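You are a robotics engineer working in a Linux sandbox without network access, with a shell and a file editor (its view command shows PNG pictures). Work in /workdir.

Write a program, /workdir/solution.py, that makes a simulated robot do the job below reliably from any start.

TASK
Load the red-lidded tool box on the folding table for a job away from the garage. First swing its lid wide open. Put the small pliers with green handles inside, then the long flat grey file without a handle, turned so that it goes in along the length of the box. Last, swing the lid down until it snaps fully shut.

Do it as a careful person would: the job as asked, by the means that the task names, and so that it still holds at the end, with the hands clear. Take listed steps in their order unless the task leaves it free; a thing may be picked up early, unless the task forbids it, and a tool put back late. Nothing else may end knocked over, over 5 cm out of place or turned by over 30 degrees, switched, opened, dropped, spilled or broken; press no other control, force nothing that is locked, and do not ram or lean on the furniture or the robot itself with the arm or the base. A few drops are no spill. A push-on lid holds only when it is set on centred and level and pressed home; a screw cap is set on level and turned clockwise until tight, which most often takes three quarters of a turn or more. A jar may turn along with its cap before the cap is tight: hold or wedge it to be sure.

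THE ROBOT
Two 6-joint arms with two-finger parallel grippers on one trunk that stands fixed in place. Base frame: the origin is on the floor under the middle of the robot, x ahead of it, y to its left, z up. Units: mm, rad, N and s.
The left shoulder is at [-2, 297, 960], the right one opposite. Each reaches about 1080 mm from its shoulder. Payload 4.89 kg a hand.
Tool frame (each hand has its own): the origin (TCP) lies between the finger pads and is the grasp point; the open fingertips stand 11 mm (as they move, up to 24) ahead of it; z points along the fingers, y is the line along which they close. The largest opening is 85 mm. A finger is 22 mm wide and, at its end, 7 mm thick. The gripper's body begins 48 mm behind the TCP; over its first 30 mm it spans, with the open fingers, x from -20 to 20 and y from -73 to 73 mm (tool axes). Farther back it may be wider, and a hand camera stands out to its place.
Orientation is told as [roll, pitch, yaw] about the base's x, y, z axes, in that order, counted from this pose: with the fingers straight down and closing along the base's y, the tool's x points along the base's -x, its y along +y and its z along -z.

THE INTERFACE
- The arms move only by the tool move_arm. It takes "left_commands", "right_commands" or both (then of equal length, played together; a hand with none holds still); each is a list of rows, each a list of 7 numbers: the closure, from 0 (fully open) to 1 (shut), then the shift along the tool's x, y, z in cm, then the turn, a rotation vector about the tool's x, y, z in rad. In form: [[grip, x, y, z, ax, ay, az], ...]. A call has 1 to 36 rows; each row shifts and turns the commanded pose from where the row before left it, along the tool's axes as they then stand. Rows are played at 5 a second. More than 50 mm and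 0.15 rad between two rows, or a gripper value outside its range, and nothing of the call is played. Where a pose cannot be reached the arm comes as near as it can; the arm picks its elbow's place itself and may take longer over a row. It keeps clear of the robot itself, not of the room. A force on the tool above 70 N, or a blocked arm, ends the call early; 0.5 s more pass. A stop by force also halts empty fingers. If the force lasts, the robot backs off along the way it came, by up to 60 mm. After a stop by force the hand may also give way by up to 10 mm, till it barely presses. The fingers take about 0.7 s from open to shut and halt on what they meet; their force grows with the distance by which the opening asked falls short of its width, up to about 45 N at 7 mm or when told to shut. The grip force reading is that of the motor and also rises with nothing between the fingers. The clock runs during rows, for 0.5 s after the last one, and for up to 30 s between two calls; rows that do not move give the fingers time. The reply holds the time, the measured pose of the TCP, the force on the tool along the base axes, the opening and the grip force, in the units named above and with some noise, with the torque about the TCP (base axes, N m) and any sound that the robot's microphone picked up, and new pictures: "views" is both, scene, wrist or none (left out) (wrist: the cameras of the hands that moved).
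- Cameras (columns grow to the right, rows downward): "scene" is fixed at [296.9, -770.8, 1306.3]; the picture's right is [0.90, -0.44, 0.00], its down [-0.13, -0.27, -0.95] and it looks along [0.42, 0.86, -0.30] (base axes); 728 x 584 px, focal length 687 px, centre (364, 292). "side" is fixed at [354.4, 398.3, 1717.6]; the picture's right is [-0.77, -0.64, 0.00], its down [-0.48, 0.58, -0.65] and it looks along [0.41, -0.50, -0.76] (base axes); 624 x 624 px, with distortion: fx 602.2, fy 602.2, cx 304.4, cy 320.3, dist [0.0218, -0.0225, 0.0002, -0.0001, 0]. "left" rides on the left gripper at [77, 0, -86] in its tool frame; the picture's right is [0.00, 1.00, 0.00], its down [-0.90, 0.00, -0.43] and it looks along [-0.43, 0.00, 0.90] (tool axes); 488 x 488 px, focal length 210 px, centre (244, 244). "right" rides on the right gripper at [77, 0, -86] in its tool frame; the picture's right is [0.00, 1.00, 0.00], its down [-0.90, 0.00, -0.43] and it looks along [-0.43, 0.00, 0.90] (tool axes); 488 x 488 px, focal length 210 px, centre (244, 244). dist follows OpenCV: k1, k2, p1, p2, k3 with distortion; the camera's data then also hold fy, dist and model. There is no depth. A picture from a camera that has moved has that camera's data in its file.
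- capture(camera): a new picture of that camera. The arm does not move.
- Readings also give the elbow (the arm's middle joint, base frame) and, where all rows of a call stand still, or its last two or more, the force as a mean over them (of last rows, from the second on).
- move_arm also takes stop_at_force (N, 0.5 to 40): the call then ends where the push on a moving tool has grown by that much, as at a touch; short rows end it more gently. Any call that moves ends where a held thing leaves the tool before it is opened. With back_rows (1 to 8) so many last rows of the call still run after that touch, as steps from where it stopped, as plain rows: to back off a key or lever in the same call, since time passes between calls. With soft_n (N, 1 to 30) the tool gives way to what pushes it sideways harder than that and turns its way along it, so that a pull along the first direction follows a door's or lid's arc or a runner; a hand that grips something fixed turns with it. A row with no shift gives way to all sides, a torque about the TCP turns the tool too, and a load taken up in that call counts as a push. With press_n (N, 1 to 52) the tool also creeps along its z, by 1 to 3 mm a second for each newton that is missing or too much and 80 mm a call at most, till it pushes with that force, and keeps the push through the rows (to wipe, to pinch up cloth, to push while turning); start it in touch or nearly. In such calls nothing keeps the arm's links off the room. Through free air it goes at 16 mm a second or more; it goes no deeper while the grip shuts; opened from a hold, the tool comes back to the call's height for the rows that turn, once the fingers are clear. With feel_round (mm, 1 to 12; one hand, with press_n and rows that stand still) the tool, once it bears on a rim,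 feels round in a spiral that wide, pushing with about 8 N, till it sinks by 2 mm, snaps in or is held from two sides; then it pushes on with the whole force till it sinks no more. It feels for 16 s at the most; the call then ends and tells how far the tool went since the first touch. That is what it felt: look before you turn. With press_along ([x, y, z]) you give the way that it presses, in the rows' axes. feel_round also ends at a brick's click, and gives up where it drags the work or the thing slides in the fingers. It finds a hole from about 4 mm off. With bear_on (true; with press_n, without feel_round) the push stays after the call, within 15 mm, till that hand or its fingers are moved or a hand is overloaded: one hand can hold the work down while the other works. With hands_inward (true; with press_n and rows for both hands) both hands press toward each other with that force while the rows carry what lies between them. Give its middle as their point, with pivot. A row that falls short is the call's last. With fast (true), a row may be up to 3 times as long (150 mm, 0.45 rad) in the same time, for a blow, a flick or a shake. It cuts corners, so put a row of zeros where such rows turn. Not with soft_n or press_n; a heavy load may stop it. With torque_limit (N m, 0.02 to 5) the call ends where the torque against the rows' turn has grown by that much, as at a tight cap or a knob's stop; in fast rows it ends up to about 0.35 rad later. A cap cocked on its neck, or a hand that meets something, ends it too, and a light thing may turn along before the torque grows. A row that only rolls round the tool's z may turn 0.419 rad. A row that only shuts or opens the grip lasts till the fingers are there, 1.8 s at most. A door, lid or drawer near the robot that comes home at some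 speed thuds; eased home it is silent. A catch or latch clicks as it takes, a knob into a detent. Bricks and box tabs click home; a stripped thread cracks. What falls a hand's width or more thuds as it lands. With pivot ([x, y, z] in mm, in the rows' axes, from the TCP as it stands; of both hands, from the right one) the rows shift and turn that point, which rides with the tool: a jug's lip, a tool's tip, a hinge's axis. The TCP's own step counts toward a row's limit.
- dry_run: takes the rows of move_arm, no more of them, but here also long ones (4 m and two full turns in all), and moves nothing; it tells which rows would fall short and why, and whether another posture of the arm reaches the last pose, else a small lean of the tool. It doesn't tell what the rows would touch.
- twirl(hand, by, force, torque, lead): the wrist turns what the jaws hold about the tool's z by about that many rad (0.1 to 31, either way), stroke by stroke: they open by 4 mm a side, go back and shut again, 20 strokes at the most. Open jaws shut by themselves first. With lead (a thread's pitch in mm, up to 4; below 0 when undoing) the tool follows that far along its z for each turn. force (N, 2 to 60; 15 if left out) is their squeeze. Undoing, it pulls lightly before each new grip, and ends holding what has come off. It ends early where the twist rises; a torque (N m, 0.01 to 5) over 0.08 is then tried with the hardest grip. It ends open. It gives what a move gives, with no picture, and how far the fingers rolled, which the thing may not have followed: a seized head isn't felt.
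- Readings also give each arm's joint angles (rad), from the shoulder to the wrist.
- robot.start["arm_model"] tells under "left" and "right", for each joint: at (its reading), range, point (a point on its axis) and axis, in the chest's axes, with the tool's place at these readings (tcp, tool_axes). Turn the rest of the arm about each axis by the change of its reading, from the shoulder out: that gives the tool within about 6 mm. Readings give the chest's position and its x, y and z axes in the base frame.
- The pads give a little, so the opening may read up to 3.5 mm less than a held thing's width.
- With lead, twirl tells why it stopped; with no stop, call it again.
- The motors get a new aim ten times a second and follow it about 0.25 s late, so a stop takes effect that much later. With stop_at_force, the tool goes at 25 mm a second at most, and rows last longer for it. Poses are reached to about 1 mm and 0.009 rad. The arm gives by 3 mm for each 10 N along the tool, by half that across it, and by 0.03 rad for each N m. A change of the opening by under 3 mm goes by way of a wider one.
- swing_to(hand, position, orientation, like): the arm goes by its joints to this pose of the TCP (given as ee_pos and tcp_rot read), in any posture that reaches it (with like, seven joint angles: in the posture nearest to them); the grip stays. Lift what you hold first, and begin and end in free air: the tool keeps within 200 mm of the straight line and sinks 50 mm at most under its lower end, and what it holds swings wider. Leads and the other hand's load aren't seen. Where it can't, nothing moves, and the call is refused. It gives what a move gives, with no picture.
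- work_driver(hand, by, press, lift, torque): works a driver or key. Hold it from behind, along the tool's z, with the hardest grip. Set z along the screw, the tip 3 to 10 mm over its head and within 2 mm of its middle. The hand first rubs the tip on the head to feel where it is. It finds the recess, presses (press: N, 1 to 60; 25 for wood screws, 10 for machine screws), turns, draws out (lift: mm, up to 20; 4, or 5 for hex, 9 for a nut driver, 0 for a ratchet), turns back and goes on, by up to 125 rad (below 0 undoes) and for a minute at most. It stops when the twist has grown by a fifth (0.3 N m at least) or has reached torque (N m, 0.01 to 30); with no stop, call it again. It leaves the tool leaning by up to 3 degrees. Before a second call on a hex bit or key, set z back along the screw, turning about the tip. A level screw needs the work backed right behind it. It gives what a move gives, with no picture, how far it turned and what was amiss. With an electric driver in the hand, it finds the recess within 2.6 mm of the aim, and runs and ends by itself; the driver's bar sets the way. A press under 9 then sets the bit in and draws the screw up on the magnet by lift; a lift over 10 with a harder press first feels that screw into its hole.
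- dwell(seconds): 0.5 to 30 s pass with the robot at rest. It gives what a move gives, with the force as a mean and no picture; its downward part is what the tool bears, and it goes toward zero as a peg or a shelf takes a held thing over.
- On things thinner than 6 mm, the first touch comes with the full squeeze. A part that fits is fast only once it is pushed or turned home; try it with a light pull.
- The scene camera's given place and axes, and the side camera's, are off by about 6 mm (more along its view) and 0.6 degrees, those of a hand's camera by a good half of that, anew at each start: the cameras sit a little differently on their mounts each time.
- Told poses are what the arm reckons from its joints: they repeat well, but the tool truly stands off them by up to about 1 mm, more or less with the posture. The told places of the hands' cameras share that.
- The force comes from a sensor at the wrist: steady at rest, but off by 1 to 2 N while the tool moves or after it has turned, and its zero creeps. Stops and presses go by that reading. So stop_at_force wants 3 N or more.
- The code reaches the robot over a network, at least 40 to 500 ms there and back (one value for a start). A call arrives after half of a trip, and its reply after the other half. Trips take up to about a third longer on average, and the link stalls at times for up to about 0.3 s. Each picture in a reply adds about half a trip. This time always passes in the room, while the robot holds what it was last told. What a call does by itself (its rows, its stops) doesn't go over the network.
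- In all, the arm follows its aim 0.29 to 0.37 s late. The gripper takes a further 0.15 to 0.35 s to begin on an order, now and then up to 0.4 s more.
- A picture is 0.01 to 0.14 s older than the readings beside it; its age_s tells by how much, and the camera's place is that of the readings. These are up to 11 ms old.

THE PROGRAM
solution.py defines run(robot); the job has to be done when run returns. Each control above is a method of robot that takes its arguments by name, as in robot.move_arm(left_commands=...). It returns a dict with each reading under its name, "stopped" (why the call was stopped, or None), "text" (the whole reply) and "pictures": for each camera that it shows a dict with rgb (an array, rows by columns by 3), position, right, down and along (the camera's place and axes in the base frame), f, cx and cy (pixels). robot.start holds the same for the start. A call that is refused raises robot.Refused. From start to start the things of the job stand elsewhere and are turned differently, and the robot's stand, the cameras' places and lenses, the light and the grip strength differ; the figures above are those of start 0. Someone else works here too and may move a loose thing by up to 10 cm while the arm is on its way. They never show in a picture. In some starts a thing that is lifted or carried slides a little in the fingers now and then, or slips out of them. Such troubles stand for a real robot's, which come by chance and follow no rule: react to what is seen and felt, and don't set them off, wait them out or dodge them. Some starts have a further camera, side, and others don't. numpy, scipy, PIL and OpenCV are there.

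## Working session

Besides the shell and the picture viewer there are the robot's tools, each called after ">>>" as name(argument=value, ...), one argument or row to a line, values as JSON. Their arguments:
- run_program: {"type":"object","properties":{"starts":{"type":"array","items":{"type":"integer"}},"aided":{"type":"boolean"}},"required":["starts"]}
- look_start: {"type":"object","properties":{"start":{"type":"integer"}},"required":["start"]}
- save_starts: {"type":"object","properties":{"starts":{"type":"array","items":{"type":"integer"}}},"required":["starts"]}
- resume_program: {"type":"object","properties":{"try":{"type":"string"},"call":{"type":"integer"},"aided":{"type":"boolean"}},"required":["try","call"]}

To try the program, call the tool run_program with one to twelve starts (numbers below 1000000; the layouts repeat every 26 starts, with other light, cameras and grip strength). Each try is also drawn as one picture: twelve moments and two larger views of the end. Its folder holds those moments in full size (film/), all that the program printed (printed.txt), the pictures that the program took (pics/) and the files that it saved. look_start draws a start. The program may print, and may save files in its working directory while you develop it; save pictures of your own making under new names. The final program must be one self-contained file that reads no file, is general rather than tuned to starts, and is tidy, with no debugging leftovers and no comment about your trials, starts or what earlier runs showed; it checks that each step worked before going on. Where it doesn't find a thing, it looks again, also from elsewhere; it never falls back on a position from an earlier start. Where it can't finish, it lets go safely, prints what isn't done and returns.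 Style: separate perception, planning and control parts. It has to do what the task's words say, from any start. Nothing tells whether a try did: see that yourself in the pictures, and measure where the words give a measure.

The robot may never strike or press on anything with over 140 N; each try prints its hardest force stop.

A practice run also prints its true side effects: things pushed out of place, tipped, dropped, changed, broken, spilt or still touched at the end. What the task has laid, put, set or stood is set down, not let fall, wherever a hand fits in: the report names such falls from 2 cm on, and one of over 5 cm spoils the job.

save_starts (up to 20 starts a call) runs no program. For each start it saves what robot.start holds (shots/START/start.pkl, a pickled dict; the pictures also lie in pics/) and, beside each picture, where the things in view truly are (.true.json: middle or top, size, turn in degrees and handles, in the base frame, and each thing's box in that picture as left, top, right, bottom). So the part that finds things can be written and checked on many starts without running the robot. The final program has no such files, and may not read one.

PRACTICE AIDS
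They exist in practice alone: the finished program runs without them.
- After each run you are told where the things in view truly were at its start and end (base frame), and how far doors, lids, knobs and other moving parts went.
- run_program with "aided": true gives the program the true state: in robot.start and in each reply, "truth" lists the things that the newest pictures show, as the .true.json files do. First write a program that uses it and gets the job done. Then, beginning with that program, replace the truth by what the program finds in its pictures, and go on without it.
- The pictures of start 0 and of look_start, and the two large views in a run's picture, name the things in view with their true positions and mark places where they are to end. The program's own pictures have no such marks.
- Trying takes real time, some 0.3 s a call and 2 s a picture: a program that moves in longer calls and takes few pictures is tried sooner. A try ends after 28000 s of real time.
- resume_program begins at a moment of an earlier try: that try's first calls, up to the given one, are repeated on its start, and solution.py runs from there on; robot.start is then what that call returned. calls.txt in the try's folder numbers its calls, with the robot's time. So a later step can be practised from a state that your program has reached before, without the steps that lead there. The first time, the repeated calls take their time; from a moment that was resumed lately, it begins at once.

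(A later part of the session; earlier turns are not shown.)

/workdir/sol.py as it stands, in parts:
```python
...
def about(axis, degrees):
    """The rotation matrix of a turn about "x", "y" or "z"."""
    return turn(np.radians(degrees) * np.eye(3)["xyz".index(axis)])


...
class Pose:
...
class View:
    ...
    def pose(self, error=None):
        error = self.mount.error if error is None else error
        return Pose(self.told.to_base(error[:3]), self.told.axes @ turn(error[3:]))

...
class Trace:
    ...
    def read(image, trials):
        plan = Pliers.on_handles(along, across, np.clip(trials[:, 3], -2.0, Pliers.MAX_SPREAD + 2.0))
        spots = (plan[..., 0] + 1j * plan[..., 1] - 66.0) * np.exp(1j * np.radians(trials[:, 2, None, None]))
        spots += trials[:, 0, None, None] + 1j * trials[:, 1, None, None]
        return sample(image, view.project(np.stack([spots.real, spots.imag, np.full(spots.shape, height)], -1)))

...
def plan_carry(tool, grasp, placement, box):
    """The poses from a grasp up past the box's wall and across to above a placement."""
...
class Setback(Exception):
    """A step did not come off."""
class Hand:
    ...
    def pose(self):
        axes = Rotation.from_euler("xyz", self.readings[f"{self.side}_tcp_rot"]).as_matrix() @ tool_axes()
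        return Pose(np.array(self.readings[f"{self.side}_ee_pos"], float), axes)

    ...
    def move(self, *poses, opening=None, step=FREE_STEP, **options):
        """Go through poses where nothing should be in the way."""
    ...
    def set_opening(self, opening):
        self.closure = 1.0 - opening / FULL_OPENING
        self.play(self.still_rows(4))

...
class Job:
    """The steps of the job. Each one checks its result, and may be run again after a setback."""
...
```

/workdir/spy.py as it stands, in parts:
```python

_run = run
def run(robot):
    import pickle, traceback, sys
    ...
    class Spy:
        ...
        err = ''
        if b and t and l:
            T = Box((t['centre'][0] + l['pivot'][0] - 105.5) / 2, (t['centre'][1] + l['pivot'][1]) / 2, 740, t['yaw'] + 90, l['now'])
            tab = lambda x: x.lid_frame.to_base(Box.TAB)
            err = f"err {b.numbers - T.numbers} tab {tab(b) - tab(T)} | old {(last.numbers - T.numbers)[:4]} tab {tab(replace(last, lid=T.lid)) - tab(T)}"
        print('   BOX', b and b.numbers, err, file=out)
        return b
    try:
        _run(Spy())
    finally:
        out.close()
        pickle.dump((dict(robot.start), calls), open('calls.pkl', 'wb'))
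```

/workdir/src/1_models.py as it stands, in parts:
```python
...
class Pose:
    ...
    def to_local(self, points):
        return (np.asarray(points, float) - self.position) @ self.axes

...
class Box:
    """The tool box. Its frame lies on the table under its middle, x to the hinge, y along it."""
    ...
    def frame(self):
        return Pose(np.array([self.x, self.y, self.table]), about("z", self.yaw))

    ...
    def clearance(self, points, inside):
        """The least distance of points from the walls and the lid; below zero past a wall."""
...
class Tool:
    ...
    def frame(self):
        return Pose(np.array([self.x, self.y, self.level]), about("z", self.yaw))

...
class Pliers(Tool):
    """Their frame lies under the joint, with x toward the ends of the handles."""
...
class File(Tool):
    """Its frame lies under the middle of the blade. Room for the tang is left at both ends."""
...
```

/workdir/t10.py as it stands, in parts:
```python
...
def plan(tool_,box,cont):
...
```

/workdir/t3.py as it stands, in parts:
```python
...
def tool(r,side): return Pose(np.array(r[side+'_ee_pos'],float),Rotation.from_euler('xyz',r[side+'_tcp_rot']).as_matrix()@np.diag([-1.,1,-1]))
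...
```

```bash
cd /workdir && cat > t16.py <<'EOF'
from t10 import *
box=Box(800,-100,740,0,105.)
pl0=Pliers(835,-100,745,90,0)
for x,yaw in ((-81,90),(-76,90),(-70,87),(-50,80),(-30,90),(0,60),(40,90),(60,90),(75,90),(81,90)):
    print('file',x,yaw,plan(File(800+x,-90,745,yaw),box,[pl0])[0])
rng=np.random.default_rng(1); n=0
while n<24:
    p=Pliers(800+rng.uniform(-95,95),-100+rng.uniform(-190,190),745,rng.choice([rng.uniform(-180,180),rng.normal(90,15),rng.normal(-90,15)]),rng.choice([0,0,15]))
    if box.clearance(p.body,True)<0: continue
    n+=1; print('pliers',box.frame.to_local(p.middle)[:2],round(p.yaw),p.spread,round(box.clearance(p.body,True)),plan(p,box,[])[0])
EOF
timeout 550 python3 -u t16.py
```

```text
file -81 90  DRAG [60.  0.  0.] h-0 p-24 room0 file g0 at[-21.  10.] h90 c0.8 -> [-16.    0.   27.5] h90 c0.1 2.1s|
file -76 90  DRAG [55.  0.  0.] h-0 p-24 room5 file g0 at[-21.  10.] h90 c0.8 -> [-16.    0.   27.5] h90 c0.1 1.8s|
file -70 87  DRAG [50.  0.  0.] h-3 p-24 room10 file g0 at[-20.  10.] h87 c0.7 -> [-16.    0.   27.5] h90 c0.1 1.8s|
file -50 80  DRAG [30.  0.  0.] h-10 p-24 room15 file g0 at[-20.  10.] h80 c1.1 -> [-16.    0.   27.5] h90 c0.2 1.3s|
file -30 90  DRAG [10.  0.  0.] h-0 p-24 room24 file g0 at[-20.  10.] h90 c0.5 -> [-16.    0.   27.5] h90 c0.1 0.9s|
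file 0 60  file g0 at[ 0. 10.] h60 c0.2 -> [-16.    0.   27.5] h90 c0.6 0.5s|
file 40 90  DRAG [-20.   0.   0.] h-0 p10 room12 file g0 at[20. 10.] h90 c0.5 -> [-16.    0.   27.5] h90 c0.2 1.1s|
file 60 90  NO WAY [-40.   0.   0.]
file 75 90  NO WAY [-55.   0.   0.]
file 81 90  NO WAY [-60.   0.   0.]
pliers [ 62.6 -84.9] -90 0 10  DRAG [-15.   0.   0.] h-1 p10 room7 pliers g0 at[  32.9 -100.6] h-91 c2.3 -> [  28.7 -104.9   31.2] h-92 c0.0 3.2s|
pliers [-56.5 -41.7] 90 15 3  pliers g0 at[-33.1 -26.8] h81 c2.8 -> [-20.7 -30.5  31.2] h81 c0.1 0.8s|
pliers [64.6 96.2] -87 0 6  DRAG [-20.   0.   0.] h1 p10 room6 pliers g0 at[30.6 79.8] h-89 c2.3 -> [28.7 75.1 31.2] h-92 c0.1 3.4s|
pliers [ 37.6 -71.8] 89 0 34  pliers g0 at[ 23.1 -55.8] h-90 c1.3 -> [ 20.  -60.   28.9] h-88 c0.5 0.8s|
pliers [ 47.  -91.6] 79 0 16  pliers g0 at[ 35.2 -73.5] h81 c3.3 -> [ 28.7 -75.1  31.2] h92 c0.2 0.7s|
pliers [ -8.6 -23.3] -152 0 24  pliers g0 at[-15.4 -43.8] h29 c1.3 -> [-15.9 -49.4  30.9] h92 c1.5 0.6s|
pliers [ 6.7 58.3] -84 0 52  pliers g0 at[-6.3 41.1] h-85 c0.3 -> [16.  45.  28.9] h-92 c0.7 0.7s|
pliers [-51.   81.1] -90 15 9  pliers g0 at[-27.6  66.2] h-81 c2.3 -> [-20.7  60.5  31.2] h-81 c0.0 0.6s|
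pliers [  50.5 -103.6] -88 0 21  pliers g0 at[  36.1 -119.7] h-90 c3.0 -> [  28.7 -119.9   31.2] h-92 c0.1 0.7s|
pliers [55.1 59.6] 86 15 1  pliers g0 at[32.7 75.9] h-84 c2.5 -> [20.7 74.5 31.2] h-81 c0.1 0.6s|
pliers [ 2.5 29.8] 95 15 57  pliers g0 at[-19.2  31.8] h-72 c1.5 -> [16.  30.  28.9] h-78 c0.3 0.7s|
pliers [-20.6  29.8] -168 0 12  pliers g0 at[-22.1  14.8] h17 c2.7 -> [-15.6  10.6  30.9] h95 c1.8 0.6s|
pliers [46.5 60. ] -104 0 19  pliers g0 at[28.4 48.4] h75 c2.2 -> [24.7 45.1 31.2] h88 c0.2 0.7s|
pliers [ 1.9 21.6] 88 0 70  pliers g0 at[17.4 36.6] h86 c0.3 -> [-16.   30.   28.9] h88 c0.7 0.7s|
pliers [-17.6 -25.4] -85 15 47  pliers g0 at[  6.9 -38.3] h-76 c0.3 -> [-16.  -45.   28.9] h-81 c0.2 0.6s|
pliers [ 23.5 -17.9] -95 0 50  pliers g0 at[  7.1 -32. ] h83 c0.3 -> [ 16.  -30.   28.9] h88 c0.6 0.7s|
pliers [ -1.4 -32.9] -87 15 58  pliers g0 at[ 20.1 -35.8] h-75 c1.8 -> [-16.  -30.   28.9] h-78 c0.3 0.7s|
pliers [ -8.7 -25.6] 103 0 52  pliers g0 at[ 2.2 -6.9] h-78 c0.3 -> [-16.    0.   28.9] h-92 c0.8 0.7s|
pliers [-37.   18.5] -107 0 21  pliers g0 at[-27.2  -0.7] h75 c2.3 -> [-24.7   0.1  31.2] h92 c0.3 0.7s|
pliers [ -19.3 -126.4] -92 0 4  pliers g0 at[  -4.9 -142.5] h-90 c1.5 -> [ -15.9 -124.4   30.9] h-88 c0.6 0.7s|
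pliers [-39.1 -45.2] -93 0 32  pliers g0 at[-25.  -61.6] h89 c1.9 -> [-20.  -60.   28.9] h92 c0.5 0.7s|
pliers [  7.1 -38.8] -10 0 22  pliers g0 at[ 25.  -26.8] h-8 c0.0 -> [-16.  -30.   28.9] h-88 c2.0 0.6s|
pliers [ -35.1 -103.1] -89 0 28  pliers g0 at[ -20.1 -118.6] h-88 c0.7 -> [ -20.  -120.    28.9] h-88 c0.4 0.7s|
pliers [ 42.5 -88.7] -89 15 17  pliers g0 at[  19.3 -103.9] h-98 c0.9 -> [  16.  -105.    28.9] h-99 c0.0 0.7s|
```

```bash
cd /workdir && python3 - <<'EOF'
s=open('spy.py').read()
s=s.replace('''    try:
        _run(Spy())''','''    if DROP:
        rng = np.random.default_rng(int(abs(robot.start['left_ee_pos'][0] * 1000)))
        _carry, dropped = Job.carry, set()
        def carry(self, hand, tool, grasp, placement):
            if type(tool) in dropped or tool.NAME not in DROP:
                return _carry(self, hand, tool, grasp, placement)
            dropped.add(type(tool))
            lifted, top, *across = plan_carry(tool, grasp, placement, self.box)
            off = np.array([rng.uniform(-75, -35) - self.box.frame.to_local(placement.tool.middle)[0], rng.uniform(-15, 15), 0])
            end = Pose(across[-1].position + off, about('z', rng.uniform(-8, 8)) @ across[-1].axes)
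            try:
                hand.move(lifted, step=8.0)
                hand.move(top, across[0], end, step=hand.LOADED_STEP)
                hand.set_opening(tool.WIDTH + 9)
            finally:
                self.last_seen[type(tool)] = hand.pose.position
            raise Setback('TEST DROP')
        Job.carry = carry
    try:
        _run(Spy())''')
s=s.replace('''_run = run
''','''DROP = ()
_run = run
''',1)
open('spy.py','w').write(s)
EOF
cat > build.sh <<'EOF'
#!/bin/bash
cd /workdir && cat src/[1-5]_*.py > sol.py && if [ "$1" = final ]; then cp sol.py solution.py; else cat sol.py spy.py > solution.py; fi
if [ "$1" = drop ]; then sed -i "s/^DROP = ()/DROP = ('pliers', 'file')/" solution.py; fi
EOF
./build.sh drop; grep -n "^DROP" solution.py; python3 -c "import solution"
```

```text
1372:DROP = ('pliers', 'file')
```

>>> run_program(
  starts=[41,49,34,43],
  aided=true,
)

```text
start 41: the program ran to its end; ended at 530 s after 234 calls; force stops 0; side effects: file was dropped, not set down; flat file was let fall 15 cm into its place; picture: runs/012_start41/film.png
truly, at the start (base frame, mm): tool box lid middle [760.0, -180.0, 907.0], turned to -0.0 degrees (shut 0.0, open 105.0); small pliers middle [672.0, 113.0, 746.0], turned 113.0 degrees; tool box middle [761.0, -180.0, 801.0], turned -87.0 degrees; flat file middle [631.0, 10.0, 742.0], turned -91.0 degrees
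truly, at the end (base frame, mm): tool box lid middle [761.0, -177.0, 907.0], turned to -0.0 degrees (shut 0.0, open 105.0); small pliers middle [766.0, -141.0, 750.0], turned 96.0 degrees; tool box middle [762.0, -177.0, 801.0], turned -88.0 degrees; flat file middle [741.0, -188.0, 746.0], turned -79.0 degrees
truly, parts that move: tool box lid turns from 0 (shut) to 105 (open) degrees: -0 at the start, -0 to 105 on the way, -0 at the end; small pliers handle turns from 0 (shut) to -28 (open) degrees: 0 at the start, -6.6 to 0 on the way, -0.3 at the end; grinding disc turns from 0 (shut) to 360 (open) degrees: -0 at the start, -0 to -0 on the way, -0 at the end; locking pliers lever turns from 0 (shut) to -25 (open) degrees: -0 at the start, -0 to -0 on the way, -0 at the end; circlip pliers handle turns from 0 (shut) to -28 (open) degrees: -0 at the start, -0 to -0 on the way, -0 at the end
Trying to lay the pliers in the box: TEST DROP.
Trying to lay the file in the box: TEST DROP.
Trying to lay the file in the box: the fingers closed to 0 mm, so not on the file.
Trying to lay the file in the box: the fingers closed to 0 mm, so not on the file.
Trying to lay the file in the box: the fingers closed to 0 mm, so not on the file.
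Trying to lay the file in the box: the fingers closed to 0 mm, so not on the file.
Trying to lay the file in the box: the fingers closed to 0 mm, so not on the file.
Trying to lay the file in the box: the fingers closed to 0 mm, so not on the file.
Not done: lay the file in the box.

start 49: the program ran to its end; ended at 67 s after 32 calls; force stops 0; side effects: none; picture: runs/012_start49/film.png
truly, at the start (base frame, mm): tool box lid middle [756.0, -79.0, 907.0], turned to -0.0 degrees (shut 0.0, open 105.0); small pliers middle [672.0, 213.0, 746.0], turned 113.0 degrees; tool box middle [757.0, -79.0, 801.0], turned -91.0 degrees; flat file middle [631.0, 110.0, 742.0], turned -91.0 degrees
truly, at the end (base frame, mm): tool box lid middle [780.0, -75.0, 907.0], turned to -0.0 degrees (shut 0.0, open 105.0); small pliers middle [672.0, 213.0, 746.0], turned 113.0 degrees; tool box middle [781.0, -75.0, 802.0], turned -91.0 degrees; flat file middle [631.0, 110.0, 742.0], turned -91.0 degrees
truly, parts that move: tool box lid turns from 0 (shut) to 105 (open) degrees: -0 at the start, -0 to -0 on the way, -0 at the end; small pliers handle turns from 0 (shut) to -28 (open) degrees: 0 at the start, 0 to 0 on the way, 0 at the end; circlip pliers handle turns from 0 (shut) to -28 (open) degrees: -0 at the start, -0 to -0 on the way, -0 at the end
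Trying to open the lid: the fingers do not hold the lid's tab.
Trying to open the lid: the fingers do not hold the lid's tab.
Trying to open the lid: the fingers do not hold the lid's tab.
Trying to open the lid: the fingers do not hold the lid's tab.
Not done: open the lid, lay the pliers in the box, lay the file in the box, shut the lid.

start 34: the program ran to its end; ended at 253 s after 115 calls; force stops 0; side effects: file was dropped, not set down; flat file was let fall 14 cm into its place; picture: runs/012_start34/film.png
truly, at the start (base frame, mm): tool box lid middle [773.0, -152.0, 907.0], turned to -0.0 degrees (shut 0.0, open 105.0); small pliers middle [672.0, 113.0, 746.0], turned 113.0 degrees; tool box middle [775.0, -152.0, 802.0], turned -90.0 degrees; flat file middle [582.0, 61.0, 742.0], turned -86.0 degrees
truly, at the end (base frame, mm): tool box lid middle [778.0, -144.0, 907.0], turned to -0.0 degrees (shut 0.0, open 105.0); small pliers middle [808.0, -95.0, 751.0], turned 91.0 degrees; tool box middle [780.0, -144.0, 802.0], turned -90.0 degrees; flat file middle [760.0, -169.0, 747.0], turned -90.0 degrees
truly, parts that move: tool box lid turns from 0 (shut) to 105 (open) degrees: -0 at the start, -0 to 105 on the way, -0 at the end; small pliers handle turns from 0 (shut) to -28 (open) degrees: 0 at the start, -1.6 to 0 on the way, -1.6 at the end; circlip pliers handle turns from 0 (shut) to -28 (open) degrees: -0 at the start, -0 to -0 on the way, -0 at the end; grinding disc turns from 0 (shut) to 360 (open) degrees: -0 at the start, -0 to -0 on the way, -0 at the end; locking pliers lever turns from 0 (shut) to -25 (open) degrees: -0 at the start, -0 to -0 on the way, -0 at the end; grinder switch slides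 from 0 (shut) to 9 (open) mm: 0 at the start, 0 to 0 on the way, 0 at the end
Trying to lay the pliers in the box: what the right hand held has left its fingers.
Trying to lay the file in the box: TEST DROP.
The box is loaded and shut.

start 43: the program ran to its end; ended at 512 s after 253 calls; force stops 0; side effects: none; picture: runs/012_start43/film.png
truly, at the start (base frame, mm): tool box lid middle [803.0, -122.0, 907.0], turned to -0.0 degrees (shut 0.0, open 105.0); small pliers middle [722.0, 163.0, 746.0], turned 113.0 degrees; tool box middle [804.0, -122.0, 801.0], turned -89.0 degrees; flat file middle [630.0, 60.0, 742.0], turned -100.0 degrees
truly, at the end (base frame, mm): tool box lid middle [806.0, -122.0, 907.0], turned to -0.0 degrees (shut 0.0, open 105.0); small pliers middle [808.0, -73.0, 750.0], turned 91.0 degrees; tool box middle [807.0, -122.0, 801.0], turned -89.0 degrees; flat file middle [808.0, -163.0, 753.0], turned -90.0 degrees
truly, parts that move: tool box lid turns from 0 (shut) to 105 (open) degrees: -0 at the start, -0 to 105 on the way, -0 at the end; small pliers handle turns from 0 (shut) to -28 (open) degrees: 0 at the start, -0.8 to 0 on the way, -0 at the end; grinding disc turns from 0 (shut) to 360 (open) degrees: -0 at the start, -0 to -0 on the way, -0 at the end; locking pliers lever turns from 0 (shut) to -25 (open) degrees: -0 at the start, -0 to -0 on the way, -0 at the end; circlip pliers handle turns from 0 (shut) to -28 (open) degrees: -0 at the start, -0 to -0 on the way, -0 at the end
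Trying to lay the pliers in the box: TEST DROP.
Trying to lay the file in the box: TEST DROP.
Trying to lay the file in the box: the right hand did not get where it should.
Trying to lay the file in the box: no file to be seen under the hand.
Trying to lay the file in the box: the fingers closed to 0 mm, so not on the file.
Trying to lay the file in the box: no file to be seen.
Trying to lay the file in the box: no file to be seen.
The box is loaded and shut.
```

```bash
cd /workdir && cat runs/012_start49/log.txt | cut -c1-220; for r in 41 34 43; do echo; grep -h "BOX" runs/012_start$r/log.txt | cut -c1-200; done
```

```text
1 locate_box/use/park t=6.2 l n=8 p=[379.6, 380.1, 1249.9] F=[0.1, -0.6, -0.3] o=85.0  
2 locate_box/look_from t=8.8 r n=9 p=[590.5, -80.2, 1139.7] F=[-0.5, -0.4, 1.1] o=85.0  
3 locate_box/look_from capture 
4 locate_box/look_from t=12.6 r n=8 p=[561.3, -75.3, 987.0] F=[-0.5, -0.2, -0.8] o=85.0  
5 locate_box/look_from capture 
6 locate_box/look_from t=15.0 r n=6 p=[557.5, -76.6, 891.0] F=[-1.4, 0.2, -1.5] o=85.0  
7 locate_box/look_from capture 
   SEE pliers in=False q=0.84/0.6 (array([671.4, 227. ]), 113) err [ 2.7 -0.5] 0.1
   SEE file in=False q=0.81/0.6 (array([631.2, 133.5]), 89) err [ 1.5 -0.2] 0.1
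8 open_lid/swing_lid/check_from_tab/check_box/look_from t=19.4 r n=2 p=[556.9, -74.4, 891.6] F=[-0.6, -0.1, -1.3] o=85.0  
9 open_lid/swing_lid/check_from_tab/check_box/look_from capture 
   BOX [758.1 -75.3 739.6  -2.7  -0.1] err [ 0.8  4.2 -0.4 -1.7 -0.1] tab [ 0.9  7.5 -0.9] | old [ 0.8  1.6 -0.4 -0.1] tab [ 0.8  1.7 -0.4]
10 open_lid/swing_lid/creep t=23.9 r n=9 p=[635.2, -69.7, 877.3] F=[-1.8, 0.7, -1.0] o=85.0  
11 open_lid/swing_lid/set_opening t=26.1 r n=4 p=[634.2, -69.0, 877.5] F=[-2.7, 2.9, -0.2] o=55.6  
12 open_lid/swing_lid/set_opening t=28.2 r n=4 p=[634.8, -69.9, 877.5] F=[-0.3, 1.0, 0.2] o=85.0  
13 open_lid/swing_lid t=29.8 r n=4 p=[556.6, -65.5, 890.9] F=[-0.4, 0.1, -0.2] o=85.0  
14 open_lid/swing_lid/check_from_tab/check_box/look_from t=30.9 r n=2 p=[556.4, -65.7, 891.1] F=[0.0, 0.1, -0.5] o=85.0  
15 open_lid/swing_lid/check_from_tab/check_box/look_from capture 
   BOX [763.9 -74.4 739.6  -2.7  -0.1] err [ 0.6  5.1 -0.4 -1.7 -0.1] tab [ 0.7  8.5 -0.8] | old [-5.2  4.2 -0.4 -1.7] tab [-5.1  7.5 -0.4]
16 open_lid/swing_lid/creep t=35.6 r n=10 p=[640.6, -68.4, 877.8] F=[-1.0, 0.4, 0.5] o=85.0  
17 open_lid/swing_lid/set_opening t=37.6 r n=4 p=[640.6, -68.5, 877.6] F=[-2.6, 1.9, 0.7] o=55.6  
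18 open_lid/swing_lid/set_opening t=39.5 r n=4 p=[641.2, -69.3, 877.4] F=[-1.1, 0.3, 0.0] o=85.0  
19 open_lid/swing_lid t=40.9 r n=3 p=[562.7, -65.3, 891.0] F=[0.5, 0.3, 0.4] o=85.0  
20 open_lid/swing_lid/check_from_tab/check_box/look_from t=42.0 r n=2 p=[561.8, -64.8, 892.2] F=[0.4, 0.0, 0.6] o=85.0  
21 open_lid/swing_lid/check_from_tab/check_box/look_from capture 
   BOX [770.1 -73.8 739.6  -2.6  -0.1] err [ 0.9  4.2 -0.4 -2.6 -0.1] tab [ 1.   9.2 -0.7] | old [-5.4  3.6 -0.4 -2.7] tab [-5.2  8.9 -0.4]
22 open_lid/swing_lid/creep t=46.7 r n=10 p=[648.0, -67.7, 876.8] F=[-1.3, 0.7, -0.4] o=85.0  
23 open_lid/swing_lid/set_opening t=48.9 r n=4 p=[646.9, -67.0, 876.9] F=[-2.6, 1.8, -0.9] o=55.6  
24 open_lid/swing_lid/set_opening t=51.0 r n=4 p=[647.8, -67.5, 876.8] F=[-1.1, 0.0, -0.2] o=85.0  
25 open_lid/swing_lid t=52.5 r n=4 p=[569.0, -64.2, 890.8] F=[-0.2, 0.5, 0.1] o=85.0  
26 open_lid/swing_lid/check_from_tab/check_box/look_from t=53.7 r n=2 p=[569.0, -64.2, 890.8] F=[0.3, 0.3, -0.2] o=85.0  
27 open_lid/swing_lid/check_from_tab/check_box/look_from capture 
   BOX [776.5 -71.8 739.6  -2.8  -0.2] err [ 0.3  4.7 -0.4 -1.8 -0.2] tab [ 0.4  8.2 -1.1] | old [-6.1  2.7 -0.4 -1.6] tab [-6.   5.8 -0.4]
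28 open_lid/swing_lid/creep t=58.4 r n=10 p=[652.8, -65.7, 877.8] F=[-1.8, 0.2, 0.0] o=85.0  
29 open_lid/swing_lid/set_opening t=60.3 r n=4 p=[652.1, -65.3, 877.6] F=[-2.6, 2.2, -1.0] o=55.6  
30 open_lid/swing_lid/set_opening t=62.4 r n=4 p=[652.8, -66.0, 877.5] F=[-0.4, 0.2, -0.2] o=85.0  
31 open_lid/swing_lid t=63.8 r n=3 p=[575.1, -62.0, 891.3] F=[-0.7, 0.5, 0.2] o=85.0  
32 park t=67.3 r n=14 p=[378.9, -379.1, 1251.3] F=[1.1, -1.0, 1.5] o=85.0  

   BOX [ 760.8 -177.7  739.9    2.3   -0. ] err [-0.5 -0.2 -0.1 -0.7 -0. ] tab [-0.5  1.2 -0.3] | old [-0.4 -0.6 -0.1 -0.3] tab [-0.4  0.  -0.1]
   BOX [ 761.9 -177.3  739.9    2.5  105. ] err [-0.3 -2.3 -0.1  0.5  0. ] tab [-0.4 -1.  -0.1] | old [-1.5 -2.7 -0.1  0.3] tab [-1.5 -2.  -0.1]
   BOX [ 761.1 -175.4  739.9    2.4  105. ] err [-0.7 -0.4 -0.1  0.4  0. ] tab [-0.7  0.8 -0.1] | old [ 0.2 -2.3 -0.1  0.5] tab [ 0.1 -1.  -0.1]
   BOX [ 761.6 -175.4  739.9    2.4  105. ] err [ 0.3 -0.4 -0.1  0.4  0. ] tab [ 0.3  0.7 -0.1] | old [ 0.7 -2.3 -0.1  0.5] tab [ 0.6 -1.  -0.1]
   BOX [ 760.9 -175.5  739.9    2.4  105. ] err [-0.3 -0.5 -0.1  0.4  0. ] tab [-0.3  0.6 -0.1] | old [ 0.7 -2.3 -0.1  0.5] tab [ 0.6 -1.  -0.1]
   BOX [ 761.1 -176.   739.9    2.4  105. ] err [-0.1 -1.  -0.1  0.4  0. ] tab [-0.2  0.1 -0.1] | old [ 0.7 -2.3 -0.1  0.5] tab [ 0.6 -1.  -0.1]
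   BOX [ 761.2 -175.6  739.9    2.4  105. ] err [-0.1 -0.6 -0.1  0.4  0. ] tab [-0.1  0.6 -0.1] | old [ 0.7 -2.3 -0.1  0.5] tab [ 0.6 -1.  -0.1]
   BOX [ 761.1 -175.9  739.9    2.4  105. ] err [-0.2 -0.9 -0.1  0.4  0. ] tab [-0.2  0.4 -0.1] | old [ 0.7 -2.3 -0.1  0.5] tab [ 0.6 -1.  -0.1]
   BOX [ 761.5 -175.6  739.9    2.4  105. ] err [ 0.2 -0.6 -0.1  0.4  0. ] tab [ 0.2  0.6 -0.1] | old [ 0.7 -2.3 -0.1  0.5] tab [ 0.6 -1.  -0.1]
   BOX [ 761.3 -175.7  739.9    2.4  105. ] err [ 0.  -0.7 -0.1  0.4  0. ] tab [-0.   0.4 -0.1] | old [ 0.7 -2.3 -0.1  0.5] tab [ 0.6 -1.  -0.1]
   BOX [ 761.5 -177.1  739.8    2.5  105. ] err [ 0.2 -2.1 -0.2  0.5  0. ] tab [ 0.2 -0.7 -0.2] | old [ 0.7 -2.3 -0.1  0.5] tab [ 0.6 -1.  -0.1]
   BOX [ 761.5 -174.9  739.8    2.1   -0. ] err [-0.8  0.1 -0.2  0.1 -0. ] tab [-0.8 -0.2 -0.2] | old [-0.8 -2.1 -0.2  0.5] tab [-0.7 -3.1 -0.2]

   BOX [ 779.9 -147.8  740.5    0.4   -0. ] err [ 4.6  4.2  0.5  0.4 -0. ] tab [4.6 3.5 0.4] | old [3.7 3.4 0.5 0.3] tab [3.7 2.8 0.5]
   BOX [ 780.1 -144.   740.5    0.1  105. ] err [-0.1  1.   0.5  0.1  0. ] tab [-0.1  1.4  0.5] | old [-0.4 -2.8  0.5  0.4] tab [-0.4 -1.7  0.5]
   BOX [ 779.8 -142.6  740.5   -0.4  105. ] err [-0.5  2.4  0.5 -0.4  0. ] tab [-0.5  1.1  0.5] | old [-0.1  1.   0.5  0.1] tab [-0.1  1.4  0.5]
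   BOX [ 779.3 -142.4  740.5   -0.1  105. ] err [-0.9  2.1  0.5 -0.1  0. ] tab [-0.9  1.7  0.5] | old [-0.1  0.5  0.5  0.1] tab [-0.1  0.9  0.5]
   BOX [ 779.1 -141.6  740.5   -0.3  105. ] err [-1.2  2.9  0.5 -0.3  0. ] tab [-1.2  2.   0.5] | old [-0.1  0.5  0.5  0.1] tab [-0.1  0.9  0.5]
   BOX [ 779.9 -144.5  740.5    0.3  105. ] err [-0.4  0.   0.5  0.3  0. ] tab [-0.4  0.9  0.5] | old [-0.1  0.5  0.5  0.1] tab [-0.1  0.9  0.5]
   BOX [ 779.6 -144.5  740.5    0.7   -0.2] err [-0.6 -0.5  0.5  0.7 -0.2] tab [-0.6 -1.8 -0.4] | old [-0.4 -0.5  0.5  0.3] tab [-0.4 -1.   0.5]

   BOX [ 803.5 -122.8  739.1    1.3   -0. ] err [-0.8 -1.8 -0.9  0.3 -0. ] tab [-0.8 -2.4 -0.9] | old [-0.4 -2.  -0.9  0.4] tab [-0.4 -2.8 -0.9]
   BOX [ 807.2 -121.4  739.1    0.6  105. ] err [-0.   0.6 -0.9 -0.4  0. ] tab [-0.  -0.6 -0.9] | old [-3.8 -0.8 -0.9  0.3] tab [-3.8  0.  -0.9]
   BOX [ 806.3 -120.4  739.1    0.2  105. ] err [-1.   1.6 -0.9 -0.8  0. ] tab [-1.  -0.8 -0.9] | old [-0.   0.6 -0.9 -0.4] tab [-0.  -0.6 -0.9]
   BOX [ 806.  -121.6  739.1    0.4  105. ] err [-1.3  0.4 -0.9 -0.6  0. ] tab [-1.3 -1.4 -0.9] | old [-0.   0.6 -0.9 -0.4] tab [-0.  -0.6 -0.9]
   BOX [ 806.  -121.7  739.1    0.4  105. ] err [-1.3  0.3 -0.9 -0.6  0. ] tab [-1.2 -1.3 -0.9] | old [-0.   0.6 -0.9 -0.4] tab [-0.  -0.6 -0.9]
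   BOX [ 806.  -121.4  739.1    0.3  105. ] err [-1.2  0.6 -0.9 -0.7  0. ] tab [-1.2 -1.3 -0.9] | old [-0.   0.6 -0.9 -0.4] tab [-0.  -0.6 -0.9]
   BOX [ 806.3 -121.7  739.1    0.5  105. ] err [-1.   0.3 -0.9 -0.5  0. ] tab [-1.  -1.2 -0.9] | old [-0.   0.6 -0.9 -0.4] tab [-0.  -0.6 -0.9]
   BOX [ 806.3 -122.2  739.1    0.5  105. ] err [-1.  -0.2 -0.9 -0.5  0. ] tab [-1.  -1.6 -0.9] | old [-0.   0.6 -0.9 -0.4] tab [-0.  -0.6 -0.9]
   BOX [ 806.1 -122.   739.1    0.5  105. ] err [-1.2  0.  -0.9 -0.5  0. ] tab [-1.2 -1.5 -0.9] | old [-0.   0.6 -0.9 -0.4] tab [-0.  -0.6 -0.9]
   BOX [ 806.1 -121.6  739.1    0.4  105. ] err [-1.2  0.4 -0.9 -0.6  0. ] tab [-1.2 -1.3 -0.9] | old [-0.   0.6 -0.9 -0.4] tab [-0.  -0.6 -0.9]
   BOX [ 806.8 -121.7  739.1    0.6  105. ] err [-0.5  0.3 -0.9 -0.4  0. ] tab [-0.4 -0.8 -0.9] | old [-0.   0.6 -0.9 -0.4] tab [-0.  -0.6 -0.9]
   BOX [ 807.  -122.3  739.1    0.8    0.1] err [-0.3 -1.3 -0.9 -0.2  0.1] tab [-0.3 -1.  -0.6] | old [-0.5 -0.7 -0.9 -0.4] tab [-0.5 -0.1 -0.9]
```

```bash
cd /workdir && grep -v "dry_run\|capture" runs/012_start34/log.txt | cut -c1-190
```

```text
1 locate_box/use/park t=5.3 l n=7 p=[379.5, 379.5, 1249.5] F=[-0.8, -0.6, -0.4] o=85.2  
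2 locate_box/look_from t=7.5 r n=7 p=[602.7, -150.7, 1145.8] F=[-0.1, -0.2, 0.4] o=85.2  
4 locate_box/look_from t=11.4 r n=8 p=[575.9, -152.3, 988.5] F=[0.7, -0.2, 1.8] o=85.2  
6 locate_box/look_from t=14.2 r n=6 p=[573.8, -151.2, 891.5] F=[1.1, -0.4, 2.3] o=85.2  
   SEE pliers in=False q=0.71/0.6 (array([671. , 124.1]), 113) err [0.2 1.1] -0.0
   SEE file in=False q=0.88/0.6 (array([578.5,  84.3]), 94) err [ 1.6 -1.8] -0.1
8 open_lid/swing_lid/check_from_tab/check_box/look_from t=19.1 r n=2 p=[576.6, -149.5, 892.5] F=[1.0, -0.6, 1.5] o=85.2  
   BOX [ 779.9 -147.8  740.5    0.4   -0. ] err [ 4.6  4.2  0.5  0.4 -0. ] tab [4.6 3.5 0.4] | old [3.7 3.4 0.5 0.3] tab [3.7 2.8 0.5]
10 open_lid/swing_lid/creep t=24.0 r n=10 p=[657.1, -148.2, 878.1] F=[-0.1, 0.5, 0.1] o=85.2  
11 open_lid/swing_lid/set_opening t=26.0 r n=4 p=[656.7, -148.8, 878.3] F=[-1.8, -0.8, 1.0] o=70.0  
12 open_lid/swing_lid/follow t=33.1 r n=31 p=[930.5, -143.5, 1088.7] F=[-0.7, -1.1, -5.8] o=70.0  
13 open_lid/swing_lid/set_opening t=35.2 r n=4 p=[930.2, -143.5, 1089.7] F=[-0.3, 0.2, -0.1] o=85.2  
14 open_lid/swing_lid t=36.6 r n=3 p=[880.9, -144.1, 1152.3] F=[-0.5, 0.3, -0.7] o=85.2  
15 open_lid/check_from_tab/check_box/look_from t=37.9 r n=2 p=[896.0, -146.8, 1152.3] F=[-0.9, 0.3, -0.5] o=85.2  
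   BOX [ 780.1 -144.   740.5    0.1  105. ] err [-0.1  1.   0.5  0.1  0. ] tab [-0.1  1.4  0.5] | old [-0.4 -2.8  0.5  0.4] tab [-0.4 -1.7  0.5]
18 stow/search/look_from t=41.9 r n=11 p=[650.7, 123.6, 1005.9] F=[-0.9, 0.5, -0.9] o=85.2  
   SEE pliers in=False q=0.87/0.6 (array([670.3, 125.7]), 114) err [2.  0.6] 0.5
22 stow/transfer t=46.5 r n=10 p=[650.7, 133.9, 924.2] F=[-1.5, 1.3, -1.0] o=21.5  
23 stow/transfer/take/creep t=53.0 r n=15 p=[651.0, 133.8, 788.4] F=[-0.4, -0.1, 0.2] o=21.5  
   SEE pliers in=False q=0.81/0.45 (array([670.4, 125.1]), 113) err [1.4 1.5] -0.4
25 stow/transfer/take t=54.8 r n=2 p=[650.3, 134.3, 780.8] F=[0.0, 0.2, 0.2] o=21.5  
26 stow/transfer/take/touch t=57.2 r n=8 p=[650.5, 134.6, 764.0] F=[0.1, -0.1, 0.8] o=21.5 stopped in row 8 (right hand): the force on the tool changed by as much as was asked; the  
27 stow/transfer/take t=58.4 r n=2 p=[650.6, 134.4, 765.1] F=[-0.2, -0.1, -0.2] o=22.0  
28 stow/transfer/take/set_opening t=60.5 r n=4 p=[650.6, 134.3, 765.2] F=[-0.3, -0.3, -0.1] o=12.5  
29 stow/transfer/carry t=62.2 r n=4 p=[650.2, 133.9, 785.6] F=[-0.3, -0.3, -0.9] o=0.0  
30 stow/transfer/carry t=63.1 r n=19 p=[650.3, 133.7, 785.2] F=[0.0, 0.5, -0.2] o=0.0 stopped in row 2 (right hand): the held thing left the tool; the commanded pose is now the 
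31 stow/transfer/set_opening t=65.3 r n=4 p=[650.2, 133.8, 785.5] F=[-0.4, -0.1, 0.0] o=20.8  
32 stow/transfer t=67.6 r n=7 p=[649.6, 134.7, 924.7] F=[-0.2, -0.1, -0.8] o=20.8  
33 stow/check_from_afar/check_box/look_from t=71.7 r n=16 p=[649.9, -144.3, 1141.9] F=[0.6, -0.8, 0.0] o=85.2  
   BOX [ 779.8 -142.6  740.5   -0.4  105. ] err [-0.5  2.4  0.5 -0.4  0. ] tab [-0.5  1.1  0.5] | old [-0.1  1.   0.5  0.1] tab [-0.1  1.4  0.5]
36 stow/search/look_from t=75.3 r n=9 p=[629.9, 134.5, 1004.6] F=[0.5, -0.7, -0.7] o=85.2  
   SEE pliers in=True q=0.00/0.6 None 
   SEE pliers in=False q=0.89/0.6 (array([658.8, 122.4]), 118) err [2.1 1.3] 0.2
40 stow/transfer t=79.9 r n=10 p=[639.2, 128.9, 924.7] F=[-0.2, -0.1, 0.1] o=22.5  
41 stow/transfer/take/creep t=86.5 r n=15 p=[638.7, 129.6, 789.2] F=[0.0, 0.2, -0.1] o=22.5  
   SEE pliers in=False q=0.83/0.45 (array([659.3, 122.1]), 117) err [1.6 2.1] -1.0
43 stow/transfer/take t=88.3 r n=2 p=[638.5, 129.7, 779.9] F=[0.0, -0.1, 0.0] o=22.5  
44 stow/transfer/take/touch t=90.7 r n=8 p=[638.8, 129.6, 764.2] F=[0.1, 0.2, 0.8] o=22.5 stopped in row 8 (right hand): the force on the tool changed by as much as was asked; the  
45 stow/transfer/take t=91.9 r n=2 p=[639.0, 129.6, 765.0] F=[0.3, 0.1, -0.1] o=22.5  
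46 stow/transfer/take/set_opening t=94.0 r n=4 p=[639.0, 129.6, 765.1] F=[-0.1, -0.2, -0.1] o=12.5  
47 stow/transfer/carry/carry t=95.6 r n=4 p=[637.5, 129.5, 784.8] F=[0.1, 0.1, -1.7] o=12.5  
48 stow/transfer/carry/carry t=100.3 r n=19 p=[796.0, -69.8, 924.1] F=[-0.5, 0.6, -1.7] o=12.5  
49 stow/transfer/carry/carry/set_down t=106.5 r n=14 p=[796.7, -68.0, 790.2] F=[0.3, -0.2, -1.1] o=12.5  
50 stow/transfer/carry/carry/set_down/touch t=109.0 r n=9 p=[796.1, -68.5, 770.1] F=[-0.1, -0.2, -1.6] o=12.5 stopped in row 9 (right hand): the force on the tool changed by as much as was a
51 stow/transfer/set_opening t=111.1 r n=4 p=[796.3, -68.4, 770.4] F=[0.0, -0.3, -0.3] o=21.5  
52 stow/transfer t=113.5 r n=8 p=[795.0, -68.5, 924.0] F=[-0.2, 0.0, -1.0] o=21.5  
54 stow/search/look_from t=117.2 r n=13 p=[765.0, -84.6, 941.4] F=[0.3, -0.6, -1.0] o=85.2  
   SEE pliers in=True q=0.85/0.45 (array([811.2, -84.1]), 90) err [2.6 0.9] -1.0
57 stow/search/look_from t=120.4 r n=8 p=[559.1, 85.3, 1004.9] F=[0.6, -1.0, -0.6] o=85.2  
   SEE file in=False q=0.84/0.6 (array([577.5,  85.2]), 94) err [ 0.6 -2.8] 0.2
61 stow/transfer t=126.4 r n=13 p=[577.6, 85.3, 923.8] F=[-0.1, -0.2, 0.1] o=37.5  
62 stow/transfer/take/creep t=132.9 r n=15 p=[577.6, 85.1, 787.0] F=[-0.2, 0.0, -0.1] o=37.5  
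   SEE file in=False q=0.78/0.45 (array([580.6,  86.4]), 94) err [-0.4  0.4] -0.4
64 stow/transfer/take t=135.1 r n=2 p=[580.5, 85.2, 778.5] F=[-0.3, -0.3, -0.3] o=37.5  
65 stow/transfer/take/touch t=137.4 r n=8 p=[580.9, 85.2, 762.9] F=[-0.1, 0.4, 0.9] o=37.5 stopped in row 8 (right hand): the force on the tool changed by as much as was asked; the  
66 stow/transfer/take t=138.7 r n=2 p=[580.7, 85.4, 763.9] F=[0.0, -0.1, -0.1] o=37.5  
67 stow/transfer/take/set_opening t=140.8 r n=4 p=[580.6, 85.4, 764.2] F=[-0.6, -0.3, 1.1] o=24.5  
68 stow/transfer/carry t=142.4 r n=4 p=[577.5, 85.3, 782.8] F=[0.2, -0.2, -2.4] o=24.5  
69 stow/transfer/carry t=147.1 r n=19 p=[729.2, -142.0, 925.7] F=[-0.3, 0.5, -1.9] o=24.5  
70 stow/transfer/carry/set_opening t=149.2 r n=4 p=[729.2, -142.0, 925.7] F=[-0.2, 0.3, 0.1] o=34.0  ['heard: thud']
71 stow/transfer/set_opening t=150.9 r n=4 p=[729.2, -142.0, 925.7] F=[0.1, 0.1, -0.1] o=34.0  
72 stow/transfer t=152.1 r n=2 p=[729.2, -142.0, 925.7] F=[-0.2, 0.3, -0.2] o=34.0  
73 stow/check_from_afar/check_box/look_from t=157.0 r n=20 p=[649.9, -144.4, 1140.8] F=[1.1, -1.2, -0.1] o=85.2  
   BOX [ 779.3 -142.4  740.5   -0.1  105. ] err [-0.9  2.1  0.5 -0.1  0. ] tab [-0.9  1.7  0.5] | old [-0.1  0.5  0.5  0.1] tab [-0.1  0.9  0.5]
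76 stow/search/look_from t=160.3 r n=8 p=[765.3, -143.1, 939.9] F=[0.2, -1.1, -0.7] o=85.2  
   SEE file in=True q=0.83/0.6 (array([ 728.7, -141.2]), 89) err [-0.8 -0.8] 0.4
78 stow/drag_clear t=164.1 r n=5 p=[727.1, -140.6, 924.9] F=[0.3, -0.6, -1.0] o=50.5  
79 stow/drag_clear/creep t=170.8 r n=15 p=[732.8, -140.9, 786.2] F=[-0.9, 0.1, -0.2] o=50.5  
80 stow/drag_clear/touch t=173.2 r n=6 p=[726.4, -140.9, 772.2] F=[-0.2, -0.2, 1.4] o=50.5 stopped in row 6 (right hand): the force on the tool changed by as much as was asked; the  
81 stow/drag_clear/drag t=176.1 r n=10 p=[761.8, -141.2, 772.2] F=[-3.5, -1.0, 7.7] o=50.5  
82 stow/drag_clear t=178.6 r n=8 p=[762.7, -141.1, 921.8] F=[0.1, 0.0, -0.4] o=50.5  
84 stow/search/look_from t=180.7 r n=5 p=[764.8, -141.5, 940.2] F=[0.3, -0.5, 0.0] o=85.2  
   SEE file in=True q=0.68/0.6 (array([ 762.2, -141.6]), 87) err [-0.4 -0.7] -0.7
88 stow/transfer t=186.3 r n=13 p=[762.2, -141.7, 924.2] F=[0.4, -1.3, 0.6] o=38.5  
89 stow/transfer/take/creep t=192.7 r n=15 p=[762.6, -141.8, 792.8] F=[0.1, -0.1, 0.3] o=38.5  
   SEE file in=True q=0.60/0.45 (array([ 761.8, -142.6]), 88) err [ 0.6 -1.1] -0.1
91 stow/transfer/take t=195.1 r n=2 p=[761.5, -141.8, 784.3] F=[0.0, 0.2, -0.3] o=38.5  
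92 stow/transfer/take/touch t=197.6 r n=8 p=[761.9, -141.2, 767.4] F=[-1.1, -0.1, 1.6] o=38.5 stopped in row 8 (right hand): the force on the tool changed by as much as was asked; the  
93 stow/transfer/take t=198.9 r n=2 p=[761.8, -141.4, 768.2] F=[0.2, 0.0, -0.2] o=38.5  
94 stow/transfer/take/set_opening t=201.2 r n=4 p=[761.8, -141.4, 768.5] F=[0.2, -0.3, 0.6] o=24.5  
95 stow/transfer/carry/carry t=202.8 r n=4 p=[762.2, -141.4, 787.5] F=[0.2, 0.1, -2.3] o=24.5  
96 stow/transfer/carry/carry t=205.5 r n=9 p=[759.7, -143.8, 924.1] F=[0.2, -0.3, -1.9] o=24.5  
97 stow/transfer/carry/carry/set_down t=211.8 r n=14 p=[759.6, -144.3, 788.3] F=[0.1, 0.1, -0.8] o=24.5  
98 stow/transfer/carry/carry/set_down/touch t=214.5 r n=9 p=[760.2, -144.3, 768.6] F=[0.2, 0.6, -0.2] o=24.5 stopped in row 9 (right hand): the force on the tool changed by as much as was as
99 stow/transfer/set_opening t=216.5 r n=4 p=[760.2, -144.4, 768.6] F=[-0.1, 0.1, -0.2] o=34.0  
100 stow/transfer t=219.0 r n=8 p=[759.8, -144.4, 924.1] F=[0.2, -0.4, -1.1] o=34.0  
102 stow/search/look_from t=222.8 r n=14 p=[765.2, -144.3, 941.4] F=[-0.7, 1.0, -0.9] o=85.2  
   SEE file in=True q=0.67/0.45 (array([ 760.1, -145. ]), 89) err [0.  0.1] -0.6
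104 shut_lid/check_from_afar/check_box/look_from t=226.7 r n=8 p=[650.2, -144.9, 1140.2] F=[0.6, 0.5, 0.3] o=85.2  
   BOX [ 779.1 -141.6  740.5   -0.3  105. ] err [-1.2  2.9  0.5 -0.3  0. ] tab [-1.2  2.   0.5] | old [-0.1  0.5  0.5  0.1] tab [-0.1  0.9  0.5]
106 shut_lid/swing_lid/check_from_tab/check_box/look_from t=230.0 r n=8 p=[896.3, -144.1, 1151.6] F=[-0.1, 0.6, 0.3] o=85.2  
   BOX [ 779.9 -144.5  740.5    0.3  105. ] err [-0.4  0.   0.5  0.3  0. ] tab [-0.4  0.9  0.5] | old [-0.1  0.5  0.5  0.1] tab [-0.1  0.9  0.5]
108 shut_lid/swing_lid/creep t=234.9 r n=9 p=[942.7, -143.1, 1087.2] F=[-0.1, 0.1, 0.8] o=85.2  
109 shut_lid/swing_lid/set_opening t=236.9 r n=4 p=[942.7, -143.0, 1087.3] F=[0.0, -0.4, 1.3] o=70.0  
110 shut_lid/swing_lid/follow t=244.0 r n=31 p=[656.6, -143.9, 879.0] F=[-1.4, -1.7, 1.6] o=70.0  ['heard: click']
111 shut_lid/swing_lid/set_opening t=246.3 r n=4 p=[656.5, -143.8, 878.0] F=[0.9, -0.6, 1.4] o=85.2  
112 shut_lid/swing_lid t=247.7 r n=3 p=[578.3, -144.4, 892.2] F=[1.3, -0.3, 0.9] o=85.2  
113 shut_lid/check_from_tab/check_box/look_from t=249.0 r n=2 p=[578.1, -145.6, 892.3] F=[0.9, -0.2, 1.1] o=85.2  
   BOX [ 779.6 -144.5  740.5    0.7   -0.2] err [-0.6 -0.5  0.5  0.7 -0.2] tab [-0.6 -1.8 -0.4] | old [-0.4 -0.5  0.5  0.3] tab [-0.4 -1.   0.5]
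115 park t=252.9 r n=13 p=[379.5, -377.5, 1252.0] F=[-0.3, 0.3, -0.6] o=85.2  
```

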